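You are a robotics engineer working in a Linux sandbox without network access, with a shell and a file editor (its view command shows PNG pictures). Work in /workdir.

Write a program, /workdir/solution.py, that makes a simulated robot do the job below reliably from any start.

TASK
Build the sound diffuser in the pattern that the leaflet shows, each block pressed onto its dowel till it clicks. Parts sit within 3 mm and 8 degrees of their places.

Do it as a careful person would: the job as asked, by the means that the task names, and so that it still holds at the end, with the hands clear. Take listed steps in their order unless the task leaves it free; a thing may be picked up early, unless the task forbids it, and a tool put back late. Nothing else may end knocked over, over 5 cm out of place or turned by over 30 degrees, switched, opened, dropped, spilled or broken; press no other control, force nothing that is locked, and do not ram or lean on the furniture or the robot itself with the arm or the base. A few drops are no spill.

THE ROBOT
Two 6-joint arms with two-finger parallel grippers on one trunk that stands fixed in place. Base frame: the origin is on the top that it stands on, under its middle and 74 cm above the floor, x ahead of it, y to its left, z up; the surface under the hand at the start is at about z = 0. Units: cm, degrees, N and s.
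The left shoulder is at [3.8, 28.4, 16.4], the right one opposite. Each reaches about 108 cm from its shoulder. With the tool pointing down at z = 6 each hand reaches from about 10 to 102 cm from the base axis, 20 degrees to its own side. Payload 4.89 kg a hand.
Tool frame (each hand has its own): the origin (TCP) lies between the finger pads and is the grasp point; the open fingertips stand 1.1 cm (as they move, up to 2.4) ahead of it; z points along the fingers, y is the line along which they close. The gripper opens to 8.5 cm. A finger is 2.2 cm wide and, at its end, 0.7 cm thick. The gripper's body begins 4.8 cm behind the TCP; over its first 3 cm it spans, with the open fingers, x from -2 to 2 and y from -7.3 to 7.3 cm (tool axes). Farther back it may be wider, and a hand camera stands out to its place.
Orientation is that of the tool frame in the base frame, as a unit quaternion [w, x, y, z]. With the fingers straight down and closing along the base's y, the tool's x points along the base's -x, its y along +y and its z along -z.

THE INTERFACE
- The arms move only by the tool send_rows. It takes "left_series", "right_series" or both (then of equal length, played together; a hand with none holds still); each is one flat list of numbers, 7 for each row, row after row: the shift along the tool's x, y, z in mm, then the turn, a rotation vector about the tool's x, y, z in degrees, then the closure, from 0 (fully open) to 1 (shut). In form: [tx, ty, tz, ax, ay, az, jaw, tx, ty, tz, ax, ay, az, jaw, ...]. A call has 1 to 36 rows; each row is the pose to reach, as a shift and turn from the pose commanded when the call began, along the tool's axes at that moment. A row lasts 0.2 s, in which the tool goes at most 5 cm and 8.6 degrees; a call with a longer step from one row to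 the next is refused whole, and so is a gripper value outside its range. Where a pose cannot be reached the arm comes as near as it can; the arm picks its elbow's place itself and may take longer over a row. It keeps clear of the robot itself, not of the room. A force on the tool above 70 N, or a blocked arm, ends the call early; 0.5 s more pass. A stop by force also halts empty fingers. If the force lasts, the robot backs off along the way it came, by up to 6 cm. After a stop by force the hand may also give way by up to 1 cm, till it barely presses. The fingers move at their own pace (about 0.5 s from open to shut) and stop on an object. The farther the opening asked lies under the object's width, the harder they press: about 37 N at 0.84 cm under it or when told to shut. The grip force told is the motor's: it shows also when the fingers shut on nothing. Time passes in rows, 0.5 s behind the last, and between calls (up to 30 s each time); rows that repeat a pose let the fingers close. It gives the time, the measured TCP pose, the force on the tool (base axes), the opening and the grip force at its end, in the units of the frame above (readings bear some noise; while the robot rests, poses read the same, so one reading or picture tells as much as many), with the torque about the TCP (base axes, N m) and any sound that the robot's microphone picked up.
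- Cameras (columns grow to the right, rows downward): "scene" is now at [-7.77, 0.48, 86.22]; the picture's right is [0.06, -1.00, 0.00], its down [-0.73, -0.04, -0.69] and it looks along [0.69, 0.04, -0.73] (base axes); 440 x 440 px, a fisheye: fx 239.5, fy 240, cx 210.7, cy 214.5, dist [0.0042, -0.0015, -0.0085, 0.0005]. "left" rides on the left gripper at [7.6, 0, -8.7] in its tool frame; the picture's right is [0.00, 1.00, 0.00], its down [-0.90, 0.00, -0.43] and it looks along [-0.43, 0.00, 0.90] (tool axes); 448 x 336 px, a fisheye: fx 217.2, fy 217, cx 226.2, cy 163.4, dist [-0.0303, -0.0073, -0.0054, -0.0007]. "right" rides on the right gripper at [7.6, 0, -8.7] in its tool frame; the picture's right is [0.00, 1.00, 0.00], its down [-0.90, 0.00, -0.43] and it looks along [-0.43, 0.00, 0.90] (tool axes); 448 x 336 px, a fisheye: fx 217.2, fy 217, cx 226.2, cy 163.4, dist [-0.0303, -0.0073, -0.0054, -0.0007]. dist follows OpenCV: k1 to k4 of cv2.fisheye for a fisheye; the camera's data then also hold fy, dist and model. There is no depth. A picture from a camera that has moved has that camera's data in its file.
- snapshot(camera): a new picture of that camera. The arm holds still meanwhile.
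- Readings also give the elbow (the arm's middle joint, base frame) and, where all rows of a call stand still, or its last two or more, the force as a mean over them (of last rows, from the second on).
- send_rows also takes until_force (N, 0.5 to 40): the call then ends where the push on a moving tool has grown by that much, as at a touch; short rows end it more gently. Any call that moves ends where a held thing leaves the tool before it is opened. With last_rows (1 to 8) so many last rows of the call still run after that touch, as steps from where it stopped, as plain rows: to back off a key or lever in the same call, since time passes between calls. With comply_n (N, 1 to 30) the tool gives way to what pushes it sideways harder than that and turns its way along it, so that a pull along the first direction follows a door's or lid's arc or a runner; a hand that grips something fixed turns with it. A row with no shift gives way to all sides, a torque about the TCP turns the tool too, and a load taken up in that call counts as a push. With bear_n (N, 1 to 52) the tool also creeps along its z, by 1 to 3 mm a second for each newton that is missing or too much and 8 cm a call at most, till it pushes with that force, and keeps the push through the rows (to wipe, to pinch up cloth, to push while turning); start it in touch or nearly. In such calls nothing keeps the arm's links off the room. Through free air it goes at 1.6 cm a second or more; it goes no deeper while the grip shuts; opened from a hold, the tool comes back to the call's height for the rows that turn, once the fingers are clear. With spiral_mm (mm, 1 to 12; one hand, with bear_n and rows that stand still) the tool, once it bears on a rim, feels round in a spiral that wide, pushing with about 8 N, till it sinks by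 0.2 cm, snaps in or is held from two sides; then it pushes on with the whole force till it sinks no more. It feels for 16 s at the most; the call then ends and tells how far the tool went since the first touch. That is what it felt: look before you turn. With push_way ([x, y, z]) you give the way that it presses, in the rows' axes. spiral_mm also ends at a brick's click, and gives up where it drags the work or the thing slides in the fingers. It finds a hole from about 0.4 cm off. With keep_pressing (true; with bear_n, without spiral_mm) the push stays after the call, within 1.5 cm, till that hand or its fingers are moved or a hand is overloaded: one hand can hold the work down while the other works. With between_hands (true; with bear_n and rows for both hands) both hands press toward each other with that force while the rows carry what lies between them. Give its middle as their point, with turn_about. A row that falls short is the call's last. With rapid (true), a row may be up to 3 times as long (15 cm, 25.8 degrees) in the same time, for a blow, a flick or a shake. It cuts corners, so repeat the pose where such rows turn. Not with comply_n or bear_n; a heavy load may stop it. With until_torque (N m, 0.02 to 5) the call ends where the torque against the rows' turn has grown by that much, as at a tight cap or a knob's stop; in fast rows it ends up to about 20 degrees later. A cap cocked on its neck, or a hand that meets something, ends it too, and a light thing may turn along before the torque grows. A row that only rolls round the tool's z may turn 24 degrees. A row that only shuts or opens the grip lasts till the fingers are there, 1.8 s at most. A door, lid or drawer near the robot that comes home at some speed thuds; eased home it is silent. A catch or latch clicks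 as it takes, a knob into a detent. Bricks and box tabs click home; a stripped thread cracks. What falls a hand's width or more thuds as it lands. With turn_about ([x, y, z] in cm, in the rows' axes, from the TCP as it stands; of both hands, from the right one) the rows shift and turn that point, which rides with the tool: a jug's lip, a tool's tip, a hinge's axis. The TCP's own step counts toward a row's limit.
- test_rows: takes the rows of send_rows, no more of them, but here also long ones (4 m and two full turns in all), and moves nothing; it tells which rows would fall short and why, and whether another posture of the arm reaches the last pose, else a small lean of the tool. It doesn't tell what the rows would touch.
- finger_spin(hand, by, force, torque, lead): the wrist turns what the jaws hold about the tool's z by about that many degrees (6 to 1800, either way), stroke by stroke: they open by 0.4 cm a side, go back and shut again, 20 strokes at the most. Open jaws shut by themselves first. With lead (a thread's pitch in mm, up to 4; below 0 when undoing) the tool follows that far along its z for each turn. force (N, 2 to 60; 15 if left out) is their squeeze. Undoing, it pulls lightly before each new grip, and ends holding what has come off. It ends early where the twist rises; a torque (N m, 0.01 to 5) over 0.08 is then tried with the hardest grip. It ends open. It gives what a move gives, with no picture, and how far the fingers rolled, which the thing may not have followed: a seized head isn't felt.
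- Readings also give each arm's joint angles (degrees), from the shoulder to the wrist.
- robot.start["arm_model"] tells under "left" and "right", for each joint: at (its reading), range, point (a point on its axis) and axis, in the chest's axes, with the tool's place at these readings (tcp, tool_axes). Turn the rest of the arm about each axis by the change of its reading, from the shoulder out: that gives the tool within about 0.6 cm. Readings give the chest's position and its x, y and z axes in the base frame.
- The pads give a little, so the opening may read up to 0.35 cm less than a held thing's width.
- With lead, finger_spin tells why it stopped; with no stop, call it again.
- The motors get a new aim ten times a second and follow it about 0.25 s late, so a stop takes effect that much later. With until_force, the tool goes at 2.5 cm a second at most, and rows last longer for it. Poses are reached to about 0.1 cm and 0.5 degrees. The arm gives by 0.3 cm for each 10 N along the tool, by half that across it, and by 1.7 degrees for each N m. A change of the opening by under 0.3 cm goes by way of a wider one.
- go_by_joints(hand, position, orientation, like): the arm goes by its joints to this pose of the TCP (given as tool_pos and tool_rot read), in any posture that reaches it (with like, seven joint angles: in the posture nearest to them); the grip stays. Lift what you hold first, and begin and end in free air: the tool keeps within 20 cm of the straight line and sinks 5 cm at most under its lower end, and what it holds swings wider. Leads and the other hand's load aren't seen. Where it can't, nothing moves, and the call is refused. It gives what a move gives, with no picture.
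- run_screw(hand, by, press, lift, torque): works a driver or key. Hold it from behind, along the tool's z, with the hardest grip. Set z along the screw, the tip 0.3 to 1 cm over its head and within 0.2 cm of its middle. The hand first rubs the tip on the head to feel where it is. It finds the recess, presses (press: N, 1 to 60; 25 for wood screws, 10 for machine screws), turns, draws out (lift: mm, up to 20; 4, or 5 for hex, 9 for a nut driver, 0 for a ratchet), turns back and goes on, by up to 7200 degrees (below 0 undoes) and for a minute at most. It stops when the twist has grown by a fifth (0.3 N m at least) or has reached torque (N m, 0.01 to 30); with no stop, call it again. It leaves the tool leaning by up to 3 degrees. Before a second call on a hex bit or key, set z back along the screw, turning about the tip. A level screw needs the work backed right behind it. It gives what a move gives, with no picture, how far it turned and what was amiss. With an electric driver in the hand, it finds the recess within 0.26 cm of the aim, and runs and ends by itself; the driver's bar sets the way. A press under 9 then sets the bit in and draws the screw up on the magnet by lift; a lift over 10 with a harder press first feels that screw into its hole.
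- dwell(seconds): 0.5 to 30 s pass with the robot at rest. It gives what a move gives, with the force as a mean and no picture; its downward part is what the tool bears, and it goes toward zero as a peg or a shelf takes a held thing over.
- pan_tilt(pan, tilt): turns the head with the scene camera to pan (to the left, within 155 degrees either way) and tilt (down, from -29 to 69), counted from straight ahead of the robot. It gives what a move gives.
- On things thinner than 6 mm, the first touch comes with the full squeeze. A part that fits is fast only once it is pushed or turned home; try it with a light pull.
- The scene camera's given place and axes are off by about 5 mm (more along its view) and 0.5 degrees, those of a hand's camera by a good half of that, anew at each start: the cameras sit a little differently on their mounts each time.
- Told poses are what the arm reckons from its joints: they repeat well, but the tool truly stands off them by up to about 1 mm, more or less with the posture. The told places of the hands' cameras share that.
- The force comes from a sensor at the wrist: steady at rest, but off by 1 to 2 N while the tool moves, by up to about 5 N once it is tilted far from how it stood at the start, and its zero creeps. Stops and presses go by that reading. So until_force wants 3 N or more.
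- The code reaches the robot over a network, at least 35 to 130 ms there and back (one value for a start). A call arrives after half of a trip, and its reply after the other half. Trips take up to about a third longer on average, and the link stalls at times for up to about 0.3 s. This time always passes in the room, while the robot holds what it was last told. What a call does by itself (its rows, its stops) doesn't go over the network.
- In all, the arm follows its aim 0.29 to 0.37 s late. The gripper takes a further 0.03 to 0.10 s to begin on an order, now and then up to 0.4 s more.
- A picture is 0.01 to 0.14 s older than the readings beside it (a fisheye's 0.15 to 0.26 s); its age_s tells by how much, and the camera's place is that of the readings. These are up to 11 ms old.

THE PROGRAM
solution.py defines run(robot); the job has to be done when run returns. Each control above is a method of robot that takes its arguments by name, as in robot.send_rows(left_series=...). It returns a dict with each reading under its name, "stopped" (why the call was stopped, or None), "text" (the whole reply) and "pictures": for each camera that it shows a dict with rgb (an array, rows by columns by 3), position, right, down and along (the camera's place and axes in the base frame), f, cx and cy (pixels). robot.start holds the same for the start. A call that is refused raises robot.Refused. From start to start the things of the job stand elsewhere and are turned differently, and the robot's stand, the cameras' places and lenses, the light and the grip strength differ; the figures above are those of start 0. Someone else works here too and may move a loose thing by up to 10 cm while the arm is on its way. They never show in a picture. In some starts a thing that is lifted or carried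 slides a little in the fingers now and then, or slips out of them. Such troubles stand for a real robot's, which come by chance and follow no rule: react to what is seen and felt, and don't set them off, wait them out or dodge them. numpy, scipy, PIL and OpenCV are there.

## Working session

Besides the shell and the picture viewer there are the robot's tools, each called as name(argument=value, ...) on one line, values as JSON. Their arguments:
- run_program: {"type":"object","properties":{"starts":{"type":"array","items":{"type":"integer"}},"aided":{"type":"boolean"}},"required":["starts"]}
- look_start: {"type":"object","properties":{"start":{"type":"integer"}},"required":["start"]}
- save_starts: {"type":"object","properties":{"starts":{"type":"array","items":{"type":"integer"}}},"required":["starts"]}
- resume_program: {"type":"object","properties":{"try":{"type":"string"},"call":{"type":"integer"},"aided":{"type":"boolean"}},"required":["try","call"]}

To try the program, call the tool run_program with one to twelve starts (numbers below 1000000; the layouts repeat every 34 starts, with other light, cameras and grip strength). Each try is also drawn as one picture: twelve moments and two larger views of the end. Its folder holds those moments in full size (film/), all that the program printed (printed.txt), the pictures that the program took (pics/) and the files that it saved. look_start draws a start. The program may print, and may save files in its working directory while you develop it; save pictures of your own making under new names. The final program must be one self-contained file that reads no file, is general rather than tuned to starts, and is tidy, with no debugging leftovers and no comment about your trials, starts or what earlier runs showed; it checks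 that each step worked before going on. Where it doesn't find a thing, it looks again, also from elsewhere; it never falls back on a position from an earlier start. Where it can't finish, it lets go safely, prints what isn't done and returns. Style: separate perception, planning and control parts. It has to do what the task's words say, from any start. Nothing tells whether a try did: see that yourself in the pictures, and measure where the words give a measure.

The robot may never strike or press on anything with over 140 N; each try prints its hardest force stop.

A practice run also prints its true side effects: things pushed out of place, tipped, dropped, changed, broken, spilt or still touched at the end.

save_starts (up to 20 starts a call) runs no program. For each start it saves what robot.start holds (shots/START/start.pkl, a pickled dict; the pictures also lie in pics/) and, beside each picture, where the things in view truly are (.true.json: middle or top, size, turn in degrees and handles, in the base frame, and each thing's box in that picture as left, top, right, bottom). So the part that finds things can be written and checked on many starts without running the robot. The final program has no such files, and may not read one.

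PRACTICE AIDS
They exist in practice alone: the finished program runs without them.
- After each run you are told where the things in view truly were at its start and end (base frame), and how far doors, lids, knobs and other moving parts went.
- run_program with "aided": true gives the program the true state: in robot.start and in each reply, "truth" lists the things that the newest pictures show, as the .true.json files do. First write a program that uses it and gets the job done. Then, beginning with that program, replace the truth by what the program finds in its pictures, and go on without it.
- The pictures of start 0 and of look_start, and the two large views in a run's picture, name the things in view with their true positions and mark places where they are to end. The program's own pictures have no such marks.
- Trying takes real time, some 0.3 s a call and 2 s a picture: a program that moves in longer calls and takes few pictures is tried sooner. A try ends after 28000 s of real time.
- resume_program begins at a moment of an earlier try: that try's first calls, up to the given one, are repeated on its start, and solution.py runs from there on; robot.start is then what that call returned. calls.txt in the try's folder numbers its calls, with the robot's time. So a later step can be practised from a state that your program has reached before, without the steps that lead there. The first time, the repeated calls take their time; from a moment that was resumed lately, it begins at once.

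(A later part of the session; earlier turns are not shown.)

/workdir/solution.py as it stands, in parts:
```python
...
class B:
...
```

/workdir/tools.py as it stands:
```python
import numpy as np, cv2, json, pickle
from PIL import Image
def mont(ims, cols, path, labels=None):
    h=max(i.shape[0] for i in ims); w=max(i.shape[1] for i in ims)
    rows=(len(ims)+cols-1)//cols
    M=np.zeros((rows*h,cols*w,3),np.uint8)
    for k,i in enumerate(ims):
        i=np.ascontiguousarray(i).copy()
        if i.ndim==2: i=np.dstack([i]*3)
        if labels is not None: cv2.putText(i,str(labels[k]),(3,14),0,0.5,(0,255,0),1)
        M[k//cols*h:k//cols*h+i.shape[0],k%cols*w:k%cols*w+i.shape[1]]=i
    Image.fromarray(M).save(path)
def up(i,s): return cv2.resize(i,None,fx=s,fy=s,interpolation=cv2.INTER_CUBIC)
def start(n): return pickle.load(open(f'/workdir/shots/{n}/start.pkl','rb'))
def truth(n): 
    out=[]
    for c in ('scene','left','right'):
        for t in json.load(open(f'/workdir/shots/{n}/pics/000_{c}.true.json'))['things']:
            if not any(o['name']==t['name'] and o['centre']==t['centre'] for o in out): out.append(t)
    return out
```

View /workdir/v/a.png

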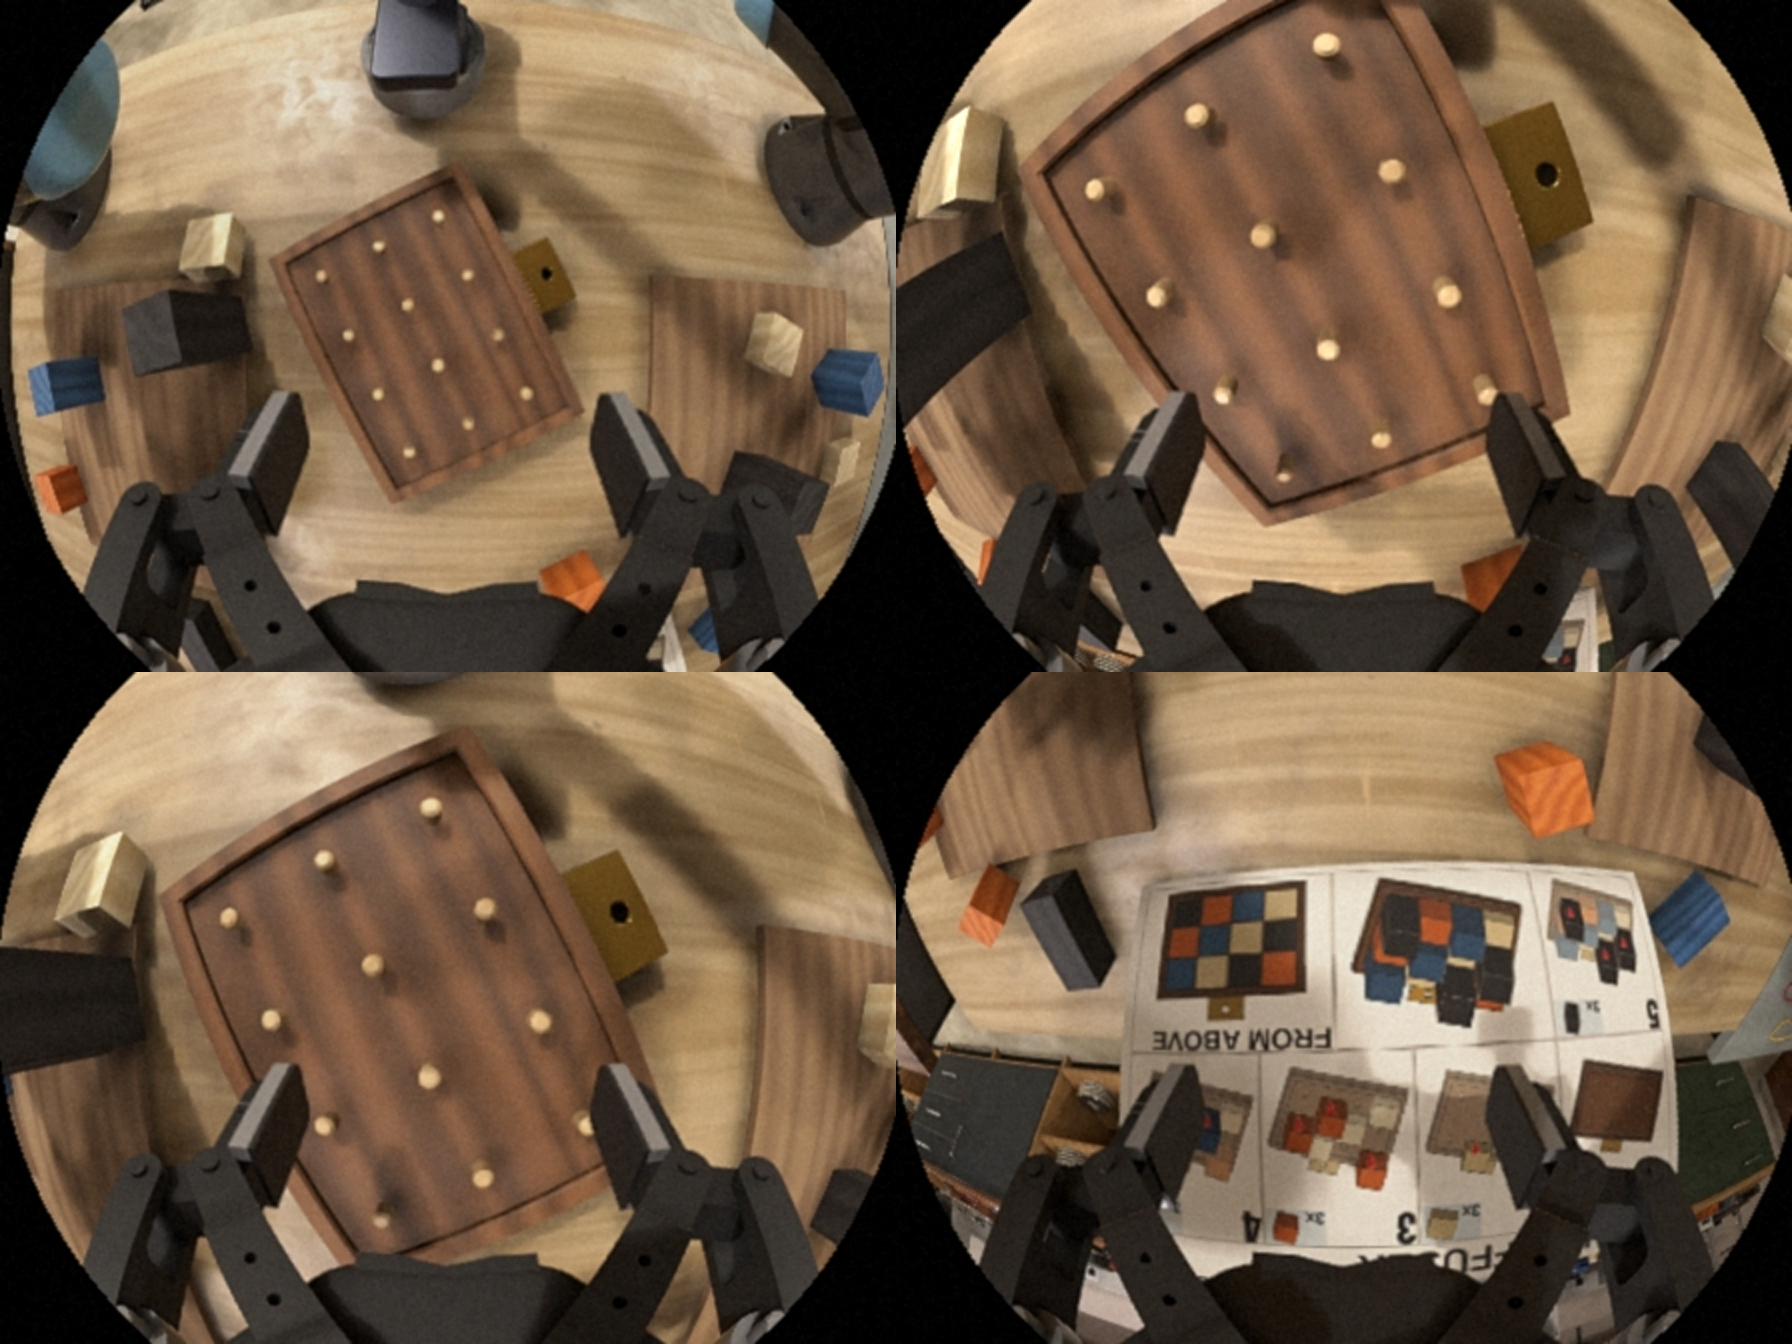

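View /workdir/v/b.png

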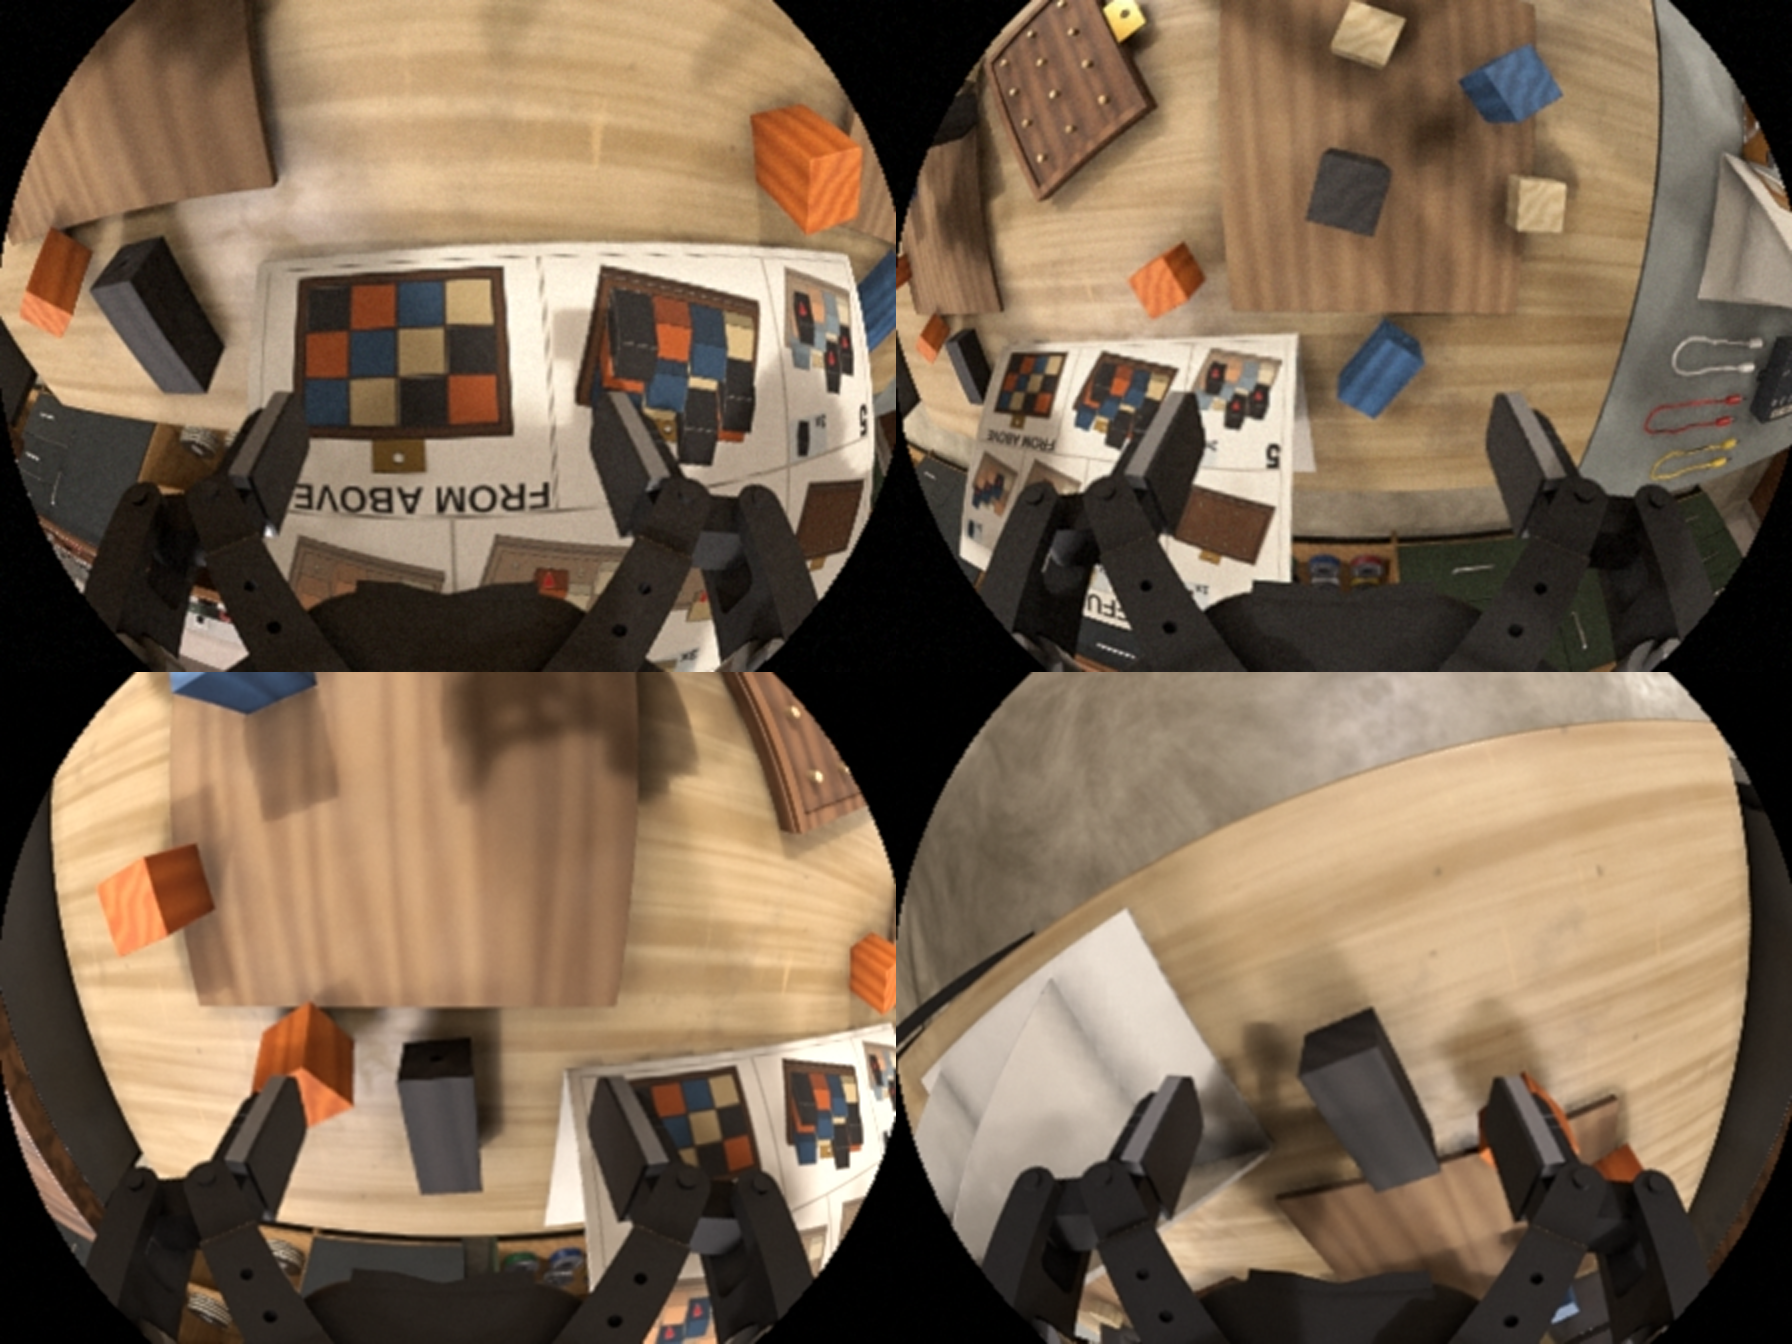

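```bash
cd /workdir; cat >> tools.py <<'EOF'
class Cam:
    def __init__(s,p):
        s.rgb=p['rgb']; s.pos=np.array(p['position'],float); s.R=np.array([p['right'],p['down'],p['along']],float)
        s.f=np.array([p['f'],p['fy']]); s.c=np.array([p['cx'],p['cy']]); s.k=np.array(p['dist'])
    def project(s,P):
        q=(np.asarray(P,float)-s.pos)@s.R.T
        r=np.hypot(q[...,0],q[...,1])+1e-9; t=np.arctan2(r,q[...,2]); t2=t*t
        d=t*(1+t2*(s.k[0]+t2*(s.k[1]+t2*(s.k[2]+t2*s.k[3]))))
        return q[...,:2]*(d/r)[...,None]*s.f+s.c
    def ray(s,uv):
        m=(np.asarray(uv,float)-s.c)/s.f; d=np.linalg.norm(m,axis=-1)+1e-9; t=d.copy()
        for _ in range(12):
            t2=t*t; t=d/(1+t2*(s.k[0]+t2*(s.k[1]+t2*(s.k[2]+t2*s.k[3]))))
        return np.concatenate([m*(np.sin(t)/d)[...,None],np.cos(t)[...,None]],-1)@s.R
    def plane(s,uv,z):
        r=s.ray(uv); return s.pos+r*((z-s.pos[2])/r[...,2])[...,None]
    def warp(s,P):
        uv=s.project(P).astype(np.float32); return cv2.remap(s.rgb,uv[...,0],uv[...,1],cv2.INTER_CUBIC)
def tri(cams,uvs):
    A=np.zeros((3,3)); b=np.zeros(3)
    for c,uv in zip(cams,uvs):
        r=c.ray(uv); M=np.eye(3)-np.outer(r,r); A+=M; b+=M@c.pos
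    return np.linalg.solve(A,b)
def Rz(d):
    c,s=np.cos(np.radians(d)),np.sin(np.radians(d)); return np.array([[c,-s,0],[s,c,0],[0,0,1]])
EOF
python3 -c "
from tools import *
S=pickle.load(open('runs/004_start0/shots.pkl','rb'))
C=[Cam(r['pictures'][c]) for c,r,l in S]
g=np.arange(-14,14,0.04)
X,Y=np.meshgrid(g,-g)
ims=[]
for c,z in ((C[0],3.2),(C[2],3.2),(C[2],2.2),(C[1],2.2)):
    P=np.stack([X,Y,0*X+z],-1)@Rz(27).T+[22.1,1.7,0]
    im=c.warp(P)
    for k in range(-14,14,2):
        p=int((k+14)/.04); im[p,::4]=(0,255,0); im[::4,p]=(0,255,0)
    ims.append(im)
mont(ims,2,'v/a.png')
a=C[6].rgb[170:220,190:250]; b=C[7].rgb[160:210,195:255]; c=C[4].rgb[110:160,35:95]; d=C[5].rgb[150:200,215:275]
mont([up(np.clip(x*2.5,0,255).astype(np.uint8),7) for x in (a,b,c)]+[up(d,7)],4,'v/b.png')
"
```

```text
(no output)
```

View /workdir/v/a.png

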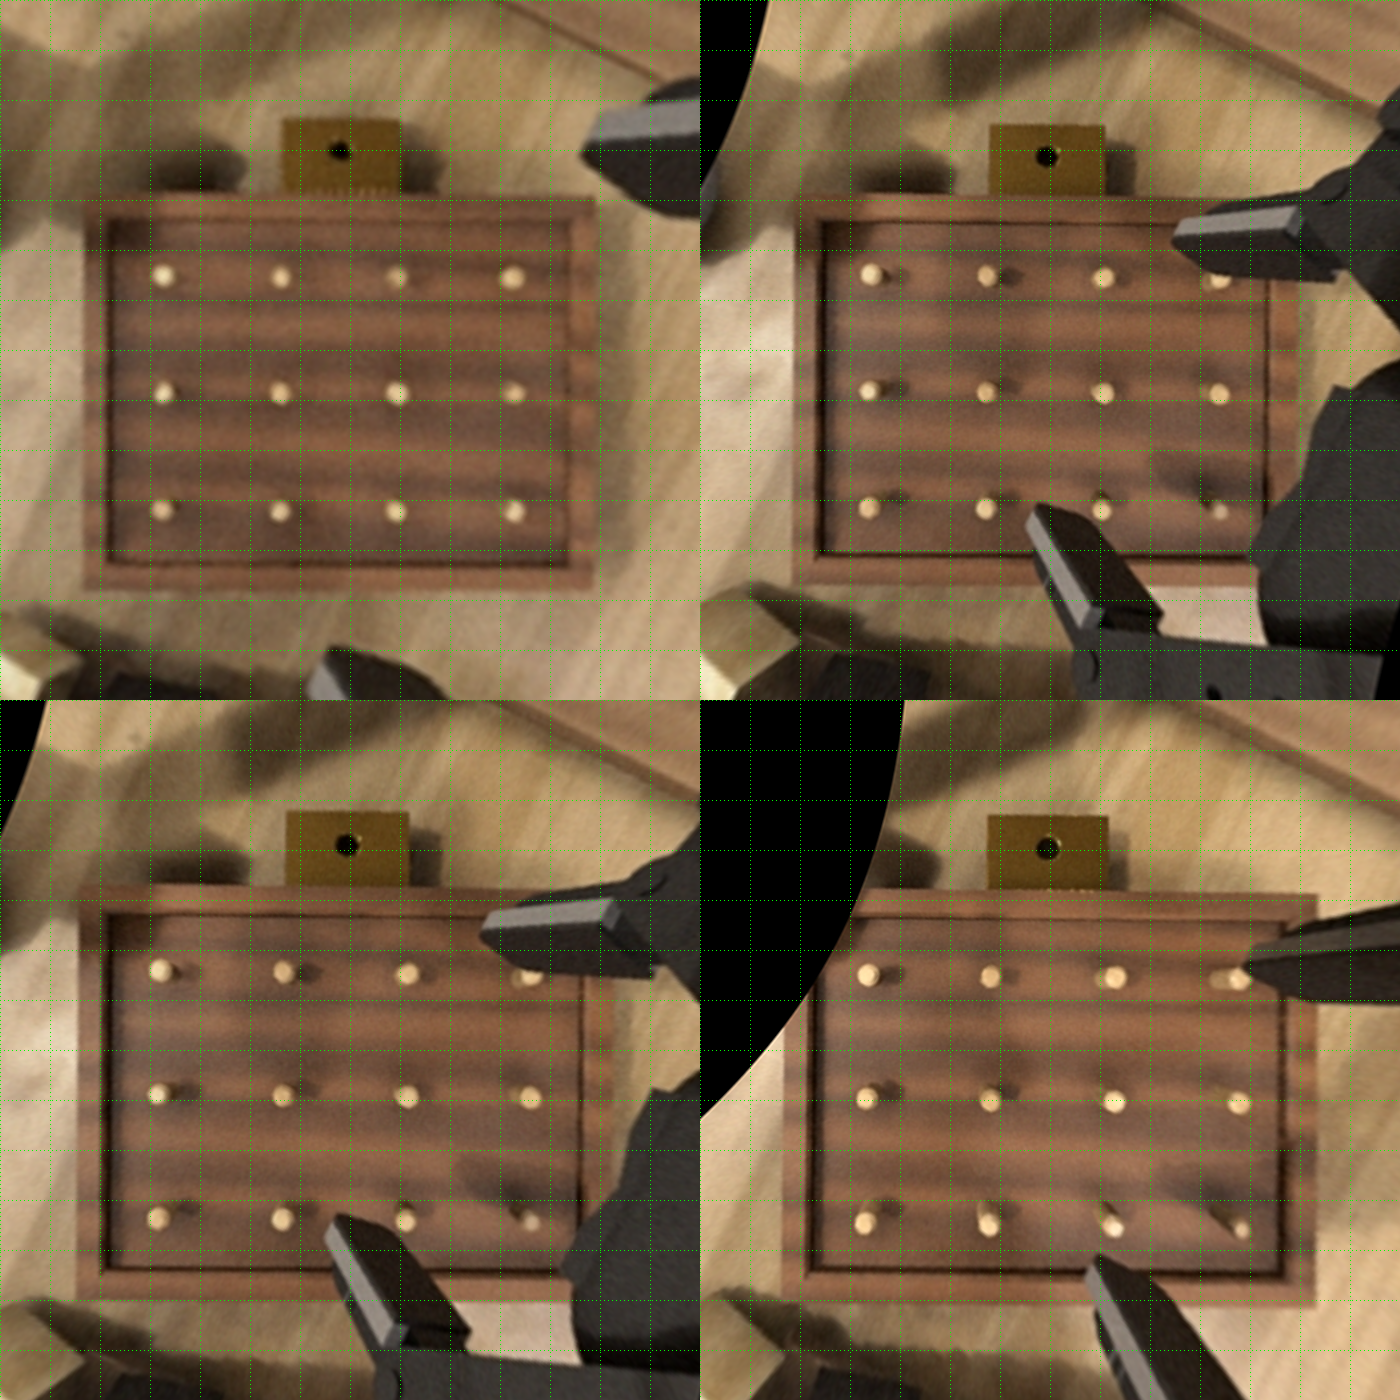

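View /workdir/v/b.png

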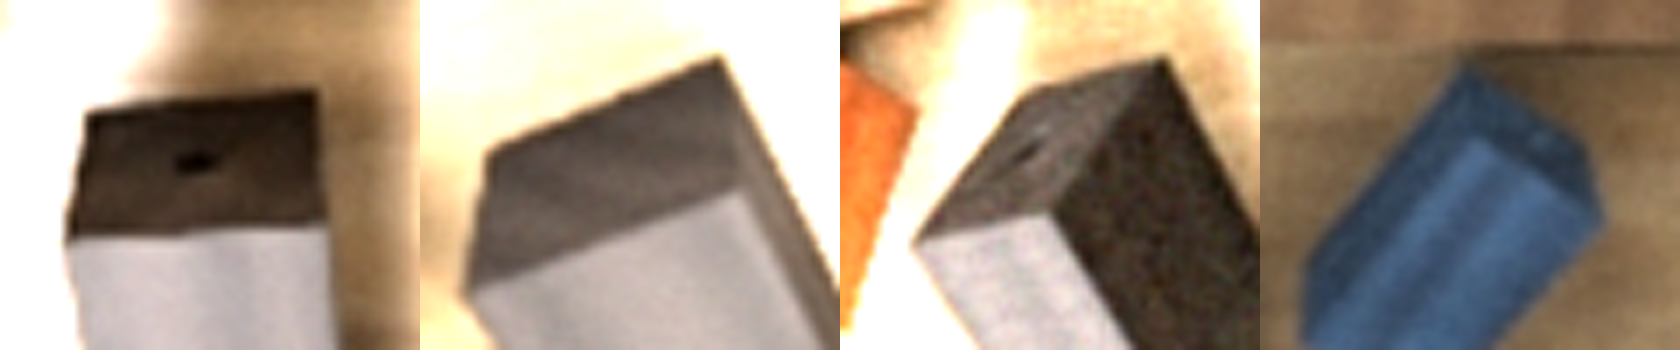

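```bash
cd /workdir; python3 -c "
from tools import *
ims=[]
for n in range(40):
    T=[t for t in truth(n) if 'leaflet' in t['name']]
    if not T: T=[dict(centre=[66,-8,0],yaw=-90)]
    t=T[0]; c=Cam(start(n)['pictures']['scene'])
    U,V=np.meshgrid(np.arange(-23,23,.2),np.arange(32,-2,-.2))
    a=np.radians(63)
    P=np.stack([U,-9.65+V*np.cos(a),V*np.sin(a)],-1)@Rz(t['yaw']).T+[t['centre'][0],t['centre'][1],0]
    ims.append(c.warp(P))
mont(ims,8,'v/a.png',range(40))
"
```

```text
(no output)
```

View /workdir/v/a.png

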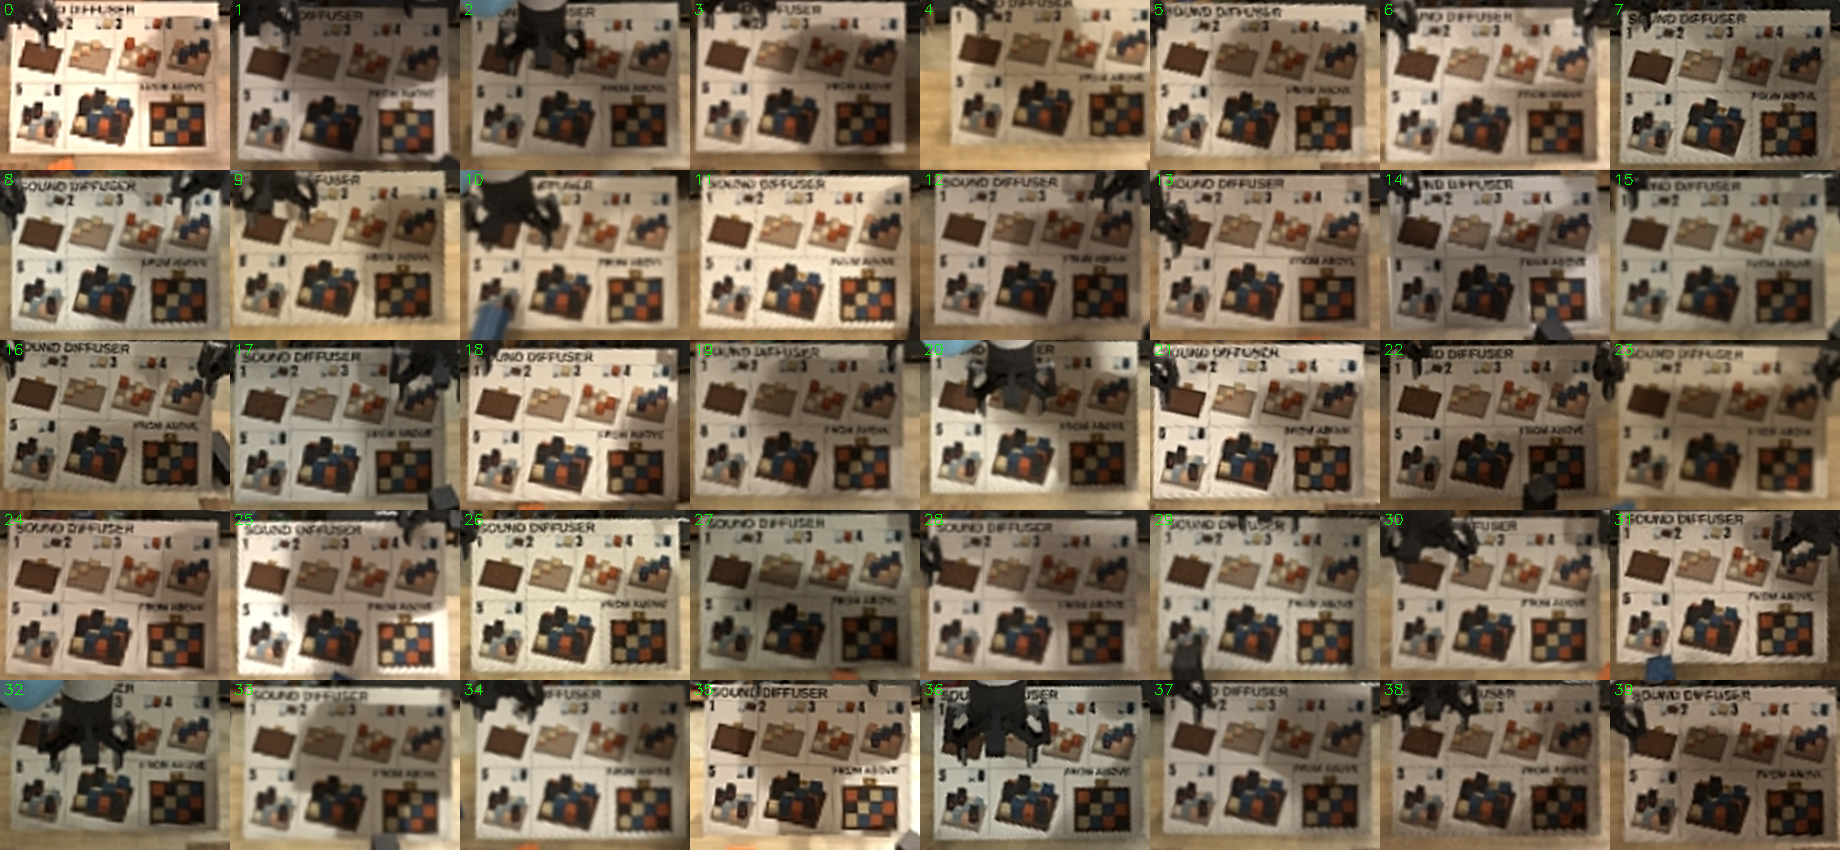

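```bash
cd /workdir; mkdir -p parts; cat > parts/p1_geometry.py <<'EOF'
# ======================================================================================
# Geometry
# ======================================================================================
X, Y, Z = np.eye(3)
DOWN = np.diag([-1.0, 1.0, -1.0])  # tool axes with the fingers straight down


def unit(v):
    v = np.asarray(v, float)
    return v / (np.linalg.norm(v, axis=-1, keepdims=True) + 1e-12)


def turn(axis, degrees):
    """Rotation matrix about an axis."""
    return Rotation.from_rotvec(unit(axis) * np.radians(degrees)).as_matrix()


def rotvec(R):
    """Rotation vector of a matrix, in degrees."""
    return Rotation.from_matrix(R).as_rotvec(degrees=True)


def wrap(degrees, period=360.0):
    return (degrees + period / 2) % period - period / 2


def heading(v):
    return float(np.degrees(np.arctan2(v[1], v[0])))


def angle_between(a, b):
    return float(np.degrees(np.arccos(np.clip(unit(a) @ unit(b), -1, 1))))


def pose(R=np.eye(3), p=(0, 0, 0)):
    """A pose is a 4 x 4 matrix."""
    T = np.eye(4)
    T[:3, :3], T[:3, 3] = R, p
    return T


def flat_pose(x, y, yaw, z=0.0):
    return pose(turn(Z, yaw), (x, y, z))


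def inverse(T):
    return pose(T[:3, :3].T, -T[:3, :3].T @ T[:3, 3])


def shifted(T, by):
    return pose(T[:3, :3], T[:3, 3] + by)


def apply(T, points):
    return np.asarray(points, float) @ T[:3, :3].T + T[:3, 3]


def gap(A, B):
    """Distance (cm) and angle (degrees) between two poses."""
    return np.linalg.norm(A[:3, 3] - B[:3, 3]), np.linalg.norm(rotvec(A[:3, :3].T @ B[:3, :3]))


def blend(A, B, s):
    """The pose a share s of the straight way from A to B."""
    step = Rotation.from_rotvec(s * rotvec(A[:3, :3].T @ B[:3, :3]), degrees=True).as_matrix()
    return pose(A[:3, :3] @ step, A[:3, 3] + s * (B[:3, 3] - A[:3, 3]))


def straight(A, B, cm=1.5, degrees=5.0):
    """Poses on the straight way from A to B, without A."""
    distance, angle = gap(A, B)
    n = max(1, int(np.ceil(max(distance / cm, angle / degrees))))
    return [blend(A, B, (i + 1) / n) for i in range(n)]


def grid(*axes):
    """All combinations of the given values, one for each row."""
    return np.stack(np.meshgrid(*axes, indexing="ij"), -1).reshape(-1, len(axes)).astype(float)


CORNERS = grid([-1, 1], [-1, 1], [-1, 1])


class Box:
    def __init__(self, T, size):
        self.T, self.half = T, np.asarray(size, float) / 2

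    @property
    def centre(self):
        return self.T[:3, 3]

    def corners(self):
        return apply(self.T, CORNERS * self.half)

    def distance(self, points):
        """Signed distance of points from the surface."""
        d = np.abs((points - self.centre) @ self.T[:3, :3]) - self.half
        return np.linalg.norm(np.maximum(d, 0), axis=-1) + np.minimum(d.max(-1), 0)

    def hides(self, eye, points, grow=0.0):
        """Whether the box stands between the eye and each point."""
        R = self.T[:3, :3]
        origin, way = (eye - self.centre) @ R, (points - eye) @ R
        way = np.where(np.abs(way) < 1e-9, 1e-9, way)
        a, b = (-self.half - grow - origin) / way, (self.half + grow - origin) / way
        enter, leave = np.minimum(a, b).max(-1), np.maximum(a, b).min(-1)
        return (enter < leave) & (leave > 0) & (enter < 1)


def bead(a, b, radius, spacing=None):
    """Spheres (x, y, z, r) along a segment; a and b may be stacks of points."""
    a, b = np.asarray(a, float), np.asarray(b, float)
    length = np.linalg.norm(b - a, axis=-1).max()
    s = np.linspace(0, 1, int(np.ceil(length / (spacing or radius) - 1e-6)) + 1)[:, None]
    centres = a[..., None, :] + s * (b - a)[..., None, :]
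    return np.concatenate([centres, np.full(centres.shape[:-1] + (1,), radius)], -1)


def moved_spheres(T, spheres):
    """Spheres carried by a pose, or by each of a stack of poses."""
    centres = spheres[:, :3] @ np.swapaxes(T[..., :3, :3], -1, -2) + T[..., None, :3, 3]
    radii = np.broadcast_to(spheres[:, 3:], centres.shape[:-1] + (1,))
    return np.concatenate([centres, radii], -1)


EOF
cat > parts/p2_robot.py <<'EOF'
# ======================================================================================
# The robot's shape and kinematics
# ======================================================================================
SIDES = {"left": 1.0, "right": -1.0}
CAMERA_AT = np.array([7.6, 0.0, -8.7])  # in the tool frame
FULL_OPENING = 8.5


def tip_lead(opening):
    """How far the fingertips stand ahead of the TCP; the fingers swing on 5.7 cm links."""
    return 1.1 + np.sqrt(5.715 ** 2 - (3.76 - (FULL_OPENING - opening) / 2) ** 2) - 4.3


class Arm:
    """Closed-form kinematics of one arm, with the elbow up and the wrist bent down."""

    def __init__(self, side, start):
        model = start["arm_model"][side]
        point, axis = np.array(model["point"]), np.array(model["axis"])
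        self.sign = SIDES[side]
        self.base = point[0] + start["chest position"]
        inward = -self.sign * unit(axis[1])
        self.shoulder_offset = (point[1] - point[0]) @ inward
        self.elbow_offset = (point[3] - point[0]) @ inward
        self.wrist_offset = (point[5] - point[0]) @ inward
        self.upper = np.linalg.norm(np.cross(point[3] - point[1], inward))
        self.fore = np.linalg.norm(point[4] - point[3])
        self.knuckle = abs((point[6] - point[5]) @ unit(axis[5]))
        self.hand = abs((np.array(model["tcp"]) - point[5]) @ unit(axis[6]))
        self.limits = np.delete(np.array(model["range"]), 2, axis=0)

    def _axes(self, q):
        """Unit vectors along the links for joint angles q (n x 6, degrees)."""
        q = np.radians(q)
        yaw = -self.sign * q[:, 0]
        out = np.stack([np.cos(yaw), np.sin(yaw), 0 * yaw], -1)
        inward = self.sign * np.cross(out, Z)

        def leaning(a):
            return np.sin(a)[:, None] * out + np.cos(a)[:, None] * Z

        pitch = q[:, 1] + q[:, 2] - q[:, 3] + np.pi / 2
        along = np.sin(q[:, 4:5]) * leaning(pitch + np.pi / 2) + np.cos(q[:, 4:5]) * inward
        return inward, leaning(q[:, 1]), leaning(q[:, 1] + q[:, 2]), leaning(pitch), along

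    def forward(self, q):
        """Tool poses (n x 4 x 4) for joint angles (n x 6)."""
        inward, upper, fore, knuckle, along = self._axes(q)
        roll = np.radians(self.sign * q[:, 5:6])
        x = -np.cos(roll) * knuckle + np.sin(roll) * np.cross(along, knuckle)
        T = np.tile(np.eye(4), (len(q), 1, 1))
        T[:, :3, 0], T[:, :3, 1], T[:, :3, 2] = x, np.cross(along, x), along
        T[:, :3, 3] = (self.base + self.wrist_offset * inward + self.upper * upper + self.fore * fore
                       + self.knuckle * knuckle + self.hand * along)
        return T

    def inverse(self, T):
        """Joint angles for tool poses, and the degrees left to the nearest limit (below 0: out of reach)."""
        T = np.asarray(T).reshape(-1, 4, 4)
        along = T[:, :3, 2]
        wrist = T[:, :3, 3] - self.hand * along - self.base
        radius = np.hypot(wrist[:, 0], wrist[:, 1])
        swing = np.arcsin(np.clip(self.wrist_offset / (radius + 1e-9), -1, 1))
        yaw = np.arctan2(wrist[:, 1], wrist[:, 0]) + self.sign * swing
        out = np.stack([np.cos(yaw), np.sin(yaw), 0 * yaw], -1)
        inward = self.sign * np.cross(out, Z)
        bend = np.arccos(np.clip((along * inward).sum(-1), -1, 1))
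        pitch = np.arctan2(-along[:, 2], (along * out).sum(-1))
        knuckle = np.sin(pitch)[:, None] * out + np.cos(pitch)[:, None] * Z
        goal = wrist - self.knuckle * knuckle
        r, h = (goal * out).sum(-1), goal[:, 2]
        cosine = (r * r + h * h - self.upper ** 2 - self.fore ** 2) / (2 * self.upper * self.fore)
        elbow = np.arccos(np.clip(cosine, -1, 1))
        shoulder = np.arctan2(r, h) - np.arctan2(self.fore * np.sin(elbow), self.upper + self.fore * np.cos(elbow))
        x = T[:, :3, 0]
        roll = self.sign * np.arctan2((x * np.cross(along, knuckle)).sum(-1), -(x * knuckle).sum(-1))
        q = np.degrees(np.stack([-self.sign * yaw, shoulder, elbow, shoulder + elbow - pitch + np.pi / 2, bend, roll], -1))
        spare = np.minimum(q - self.limits[:, 0], self.limits[:, 1] - q).min(-1)
        singular = np.stack([80 - np.degrees(swing), q[:, 2] - 12, 72 - np.abs(q[:, 4] - 90)]).min(0)
        return q, np.minimum(spare, singular)

    def links(self, q):
        """Spheres that cover the links: (foot, shoulder and upper arm), (forearm), (wrist)."""
        inward, upper, fore, knuckle, along = self._axes(q)
        base = np.tile(self.base, (len(q), 1))
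        shoulder = base + self.shoulder_offset * inward
        top = shoulder + self.upper * upper
        elbow = base + self.elbow_offset * inward + self.upper * upper
        wrist = elbow + self.fore * fore
        cross = wrist + (self.wrist_offset - self.elbow_offset) * inward
        hub = cross + self.knuckle * knuckle
        near = [bead(base - 15 * Z, base - 14 * Z, 7.6), bead(base - 10 * Z, base + 2 * Z, 6.0, 3),
                bead(base + 4 * inward, shoulder + 2 * inward, 6.0, 3), bead(shoulder, top, 5.0, 4),
                bead(elbow + 2 * inward, top + inward, 5.6, 4)]
        far = [bead(wrist - 2 * inward, cross, 4.0, 3), bead(cross - knuckle, hub + knuckle, 4.0, 3),
               bead(hub - 2 * along, hub + 8 * along, 4.0, 3)]
        return np.concatenate(near, 1), bead(elbow, wrist, 3.9, 4), np.concatenate(far, 1)


EOF
cat > head.py <<'EOF'
import numpy as np, cv2, pickle, time, sys
from scipy.spatial.transform import Rotation
from scipy import ndimage, optimize
EOF
cat head.py parts/p1_geometry.py parts/p2_robot.py > core.py
python3 -c "
from core import *; import tools
S=pickle.load(open('runs/004_start0/shots.pkl','rb'))
st=tools.start(0)
for c,r,l in S[:8]:
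    A=Arm(c,st); q=np.delete(l[c+'_joint angles'],2)[None]
    w,x,y,z=l[c+'_tool_rot']; T=pose(Rotation.from_quat([x,y,z,w]).as_matrix(),l[c+'_tool_pos'])
    print(c,np.round(gap(A.forward(q)[0],T),2),np.round(A.inverse(T)[0]-q,1),A.inverse(T)[1].round())
print(vars(A))
for n in range(0,40,6):
  st=tools.start(n)
  for c in SIDES:
    A=Arm(c,st); l=st;q=np.delete(l[c+'_joint angles'],2)[None]
    w,x,y,z=l[c+'_tool_rot']; T=pose(Rotation.from_quat([x,y,z,w]).as_matrix(),l[c+'_tool_pos'])
    print(n,c,np.round(gap(A.forward(q)[0],T),2),np.round([A.upper,A.fore,A.knuckle,A.hand,A.wrist_offset],2),q)
print(set(t['foot_top_z'][0] for n in range(40) for t in tools.truth(n) if t['name'] in('diffuser frame','block board')))
"

```

```text
left [0.04 0.09] [[ 0.  -0.   0.   0.  -0.1 -0.1]] [57.]
left [0.05 0.07] [[-0.  -0.   0.  -0.1 -0.  -0. ]] [36.]
left [0.07 0.12] [[ 0.  -0.   0.1 -0.   0.  -0.1]] [45.]
left [0.1 0.1] [[-0.1 -0.  -0.   0.  -0.  -0. ]] [61.]
left [0.09 0.12] [[-0.1 -0.  -0.   0.  -0.   0. ]] [59.]
left [0.04 0.08] [[-0.1 -0.   0.1  0.1 -0.1 -0.1]] [50.]
right [0.03 0.02] [[ 0.  -0.  -0.  -0.1  0.   0. ]] [40.]
right [0.03 0.06] [[-0.  -0.   0.   0.1 -0.   0. ]] [17.]
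{'sign': -1.0, 'base': array([  6.  , -42.01,  16.4 ]), 'shoulder_offset': np.float64(13.798007080697374), 'elbow_offset': np.float64(0.7011382849108133), 'wrist_offset': np.float64(13.396059611301192), 'upper': np.float64(42.50478123390351), 'fore': np.float64(39.19513362651032), 'knuckle': np.float64(10.001194720345062), 'hand': np.float64(24.2042093498375), 'limits': array([[-170.,  170.],
       [ -95.,  112.],
       [   2.,  164.],
       [ -66.,  273.],
       [-170.,  170.],
       [-175.,  175.]])}
0 left [0.04 0.14] [42.5  39.2  10.   24.21 13.4 ] [[ 9.3  0.  97.6 97.7 89.9  9.3]]
0 right [0.06 0.02] [42.5 39.2 10.  24.2 13.4] [[-4.8  4.  93.5 97.5 90.1 -4.8]]
6 left [0.02 0.06] [42.5  39.2  10.   24.21 13.4 ] [[14.3  4.7 87.1 91.6 90.3 13.9]]
6 right [0.06 0.11] [42.51 39.2  10.01 24.2  13.39] [[ 7.6 -2.  91.5 89.5 90.   7.6]]
12 left [0.07 0.  ] [42.5  39.2  10.01 24.21 13.4 ] [[-1.   7.5 82.6 90.1 90.  -1. ]]
12 right [0.03 0.1 ] [42.5 39.2 10.  24.2 13.4] [[11.9  2.8 95.5 98.2 90.  11.9]]
18 left [0.05 0.  ] [42.51 39.19 10.   24.21 13.4 ] [[ 3.1  3.2 89.8 93.  90.   3.1]]
18 right [0.01 0.06] [42.5 39.2 10.  24.2 13.4] [[ 8.5  4.  89.6 93.7 89.8  8.7]]
24 left [0.06 0.1 ] [42.5 39.2 10.  24.2 13.4] [[-50.1 -16.1 102.2  86.   90.  -50.1]]
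24 right [0.09 0.13] [42.51 39.2  10.   24.2  13.4 ] [[  0.3  14.9  86.1 101.1  90.    0.5]]
30 left [0.06 0.14] [42.5  39.2  10.   24.21 13.4 ] [[ 7.9 -1.7 96.1 94.3 90.   7.8]]
30 right [0.05 0.11] [42.51 39.2  10.   24.2  13.4 ] [[18.3  9.4 85.7 95.1 90.  18.3]]
36 left [0.05 0.07] [42.51 39.21 10.   24.21 13.4 ] [[39.2  5.5 84.2 89.7 89.9 39.4]]
36 right [0.05 0.  ] [42.51 39.2  10.   24.2  13.4 ] [[-24.8 -29.  116.   87.   90.  -24.8]]
{0.0}
```

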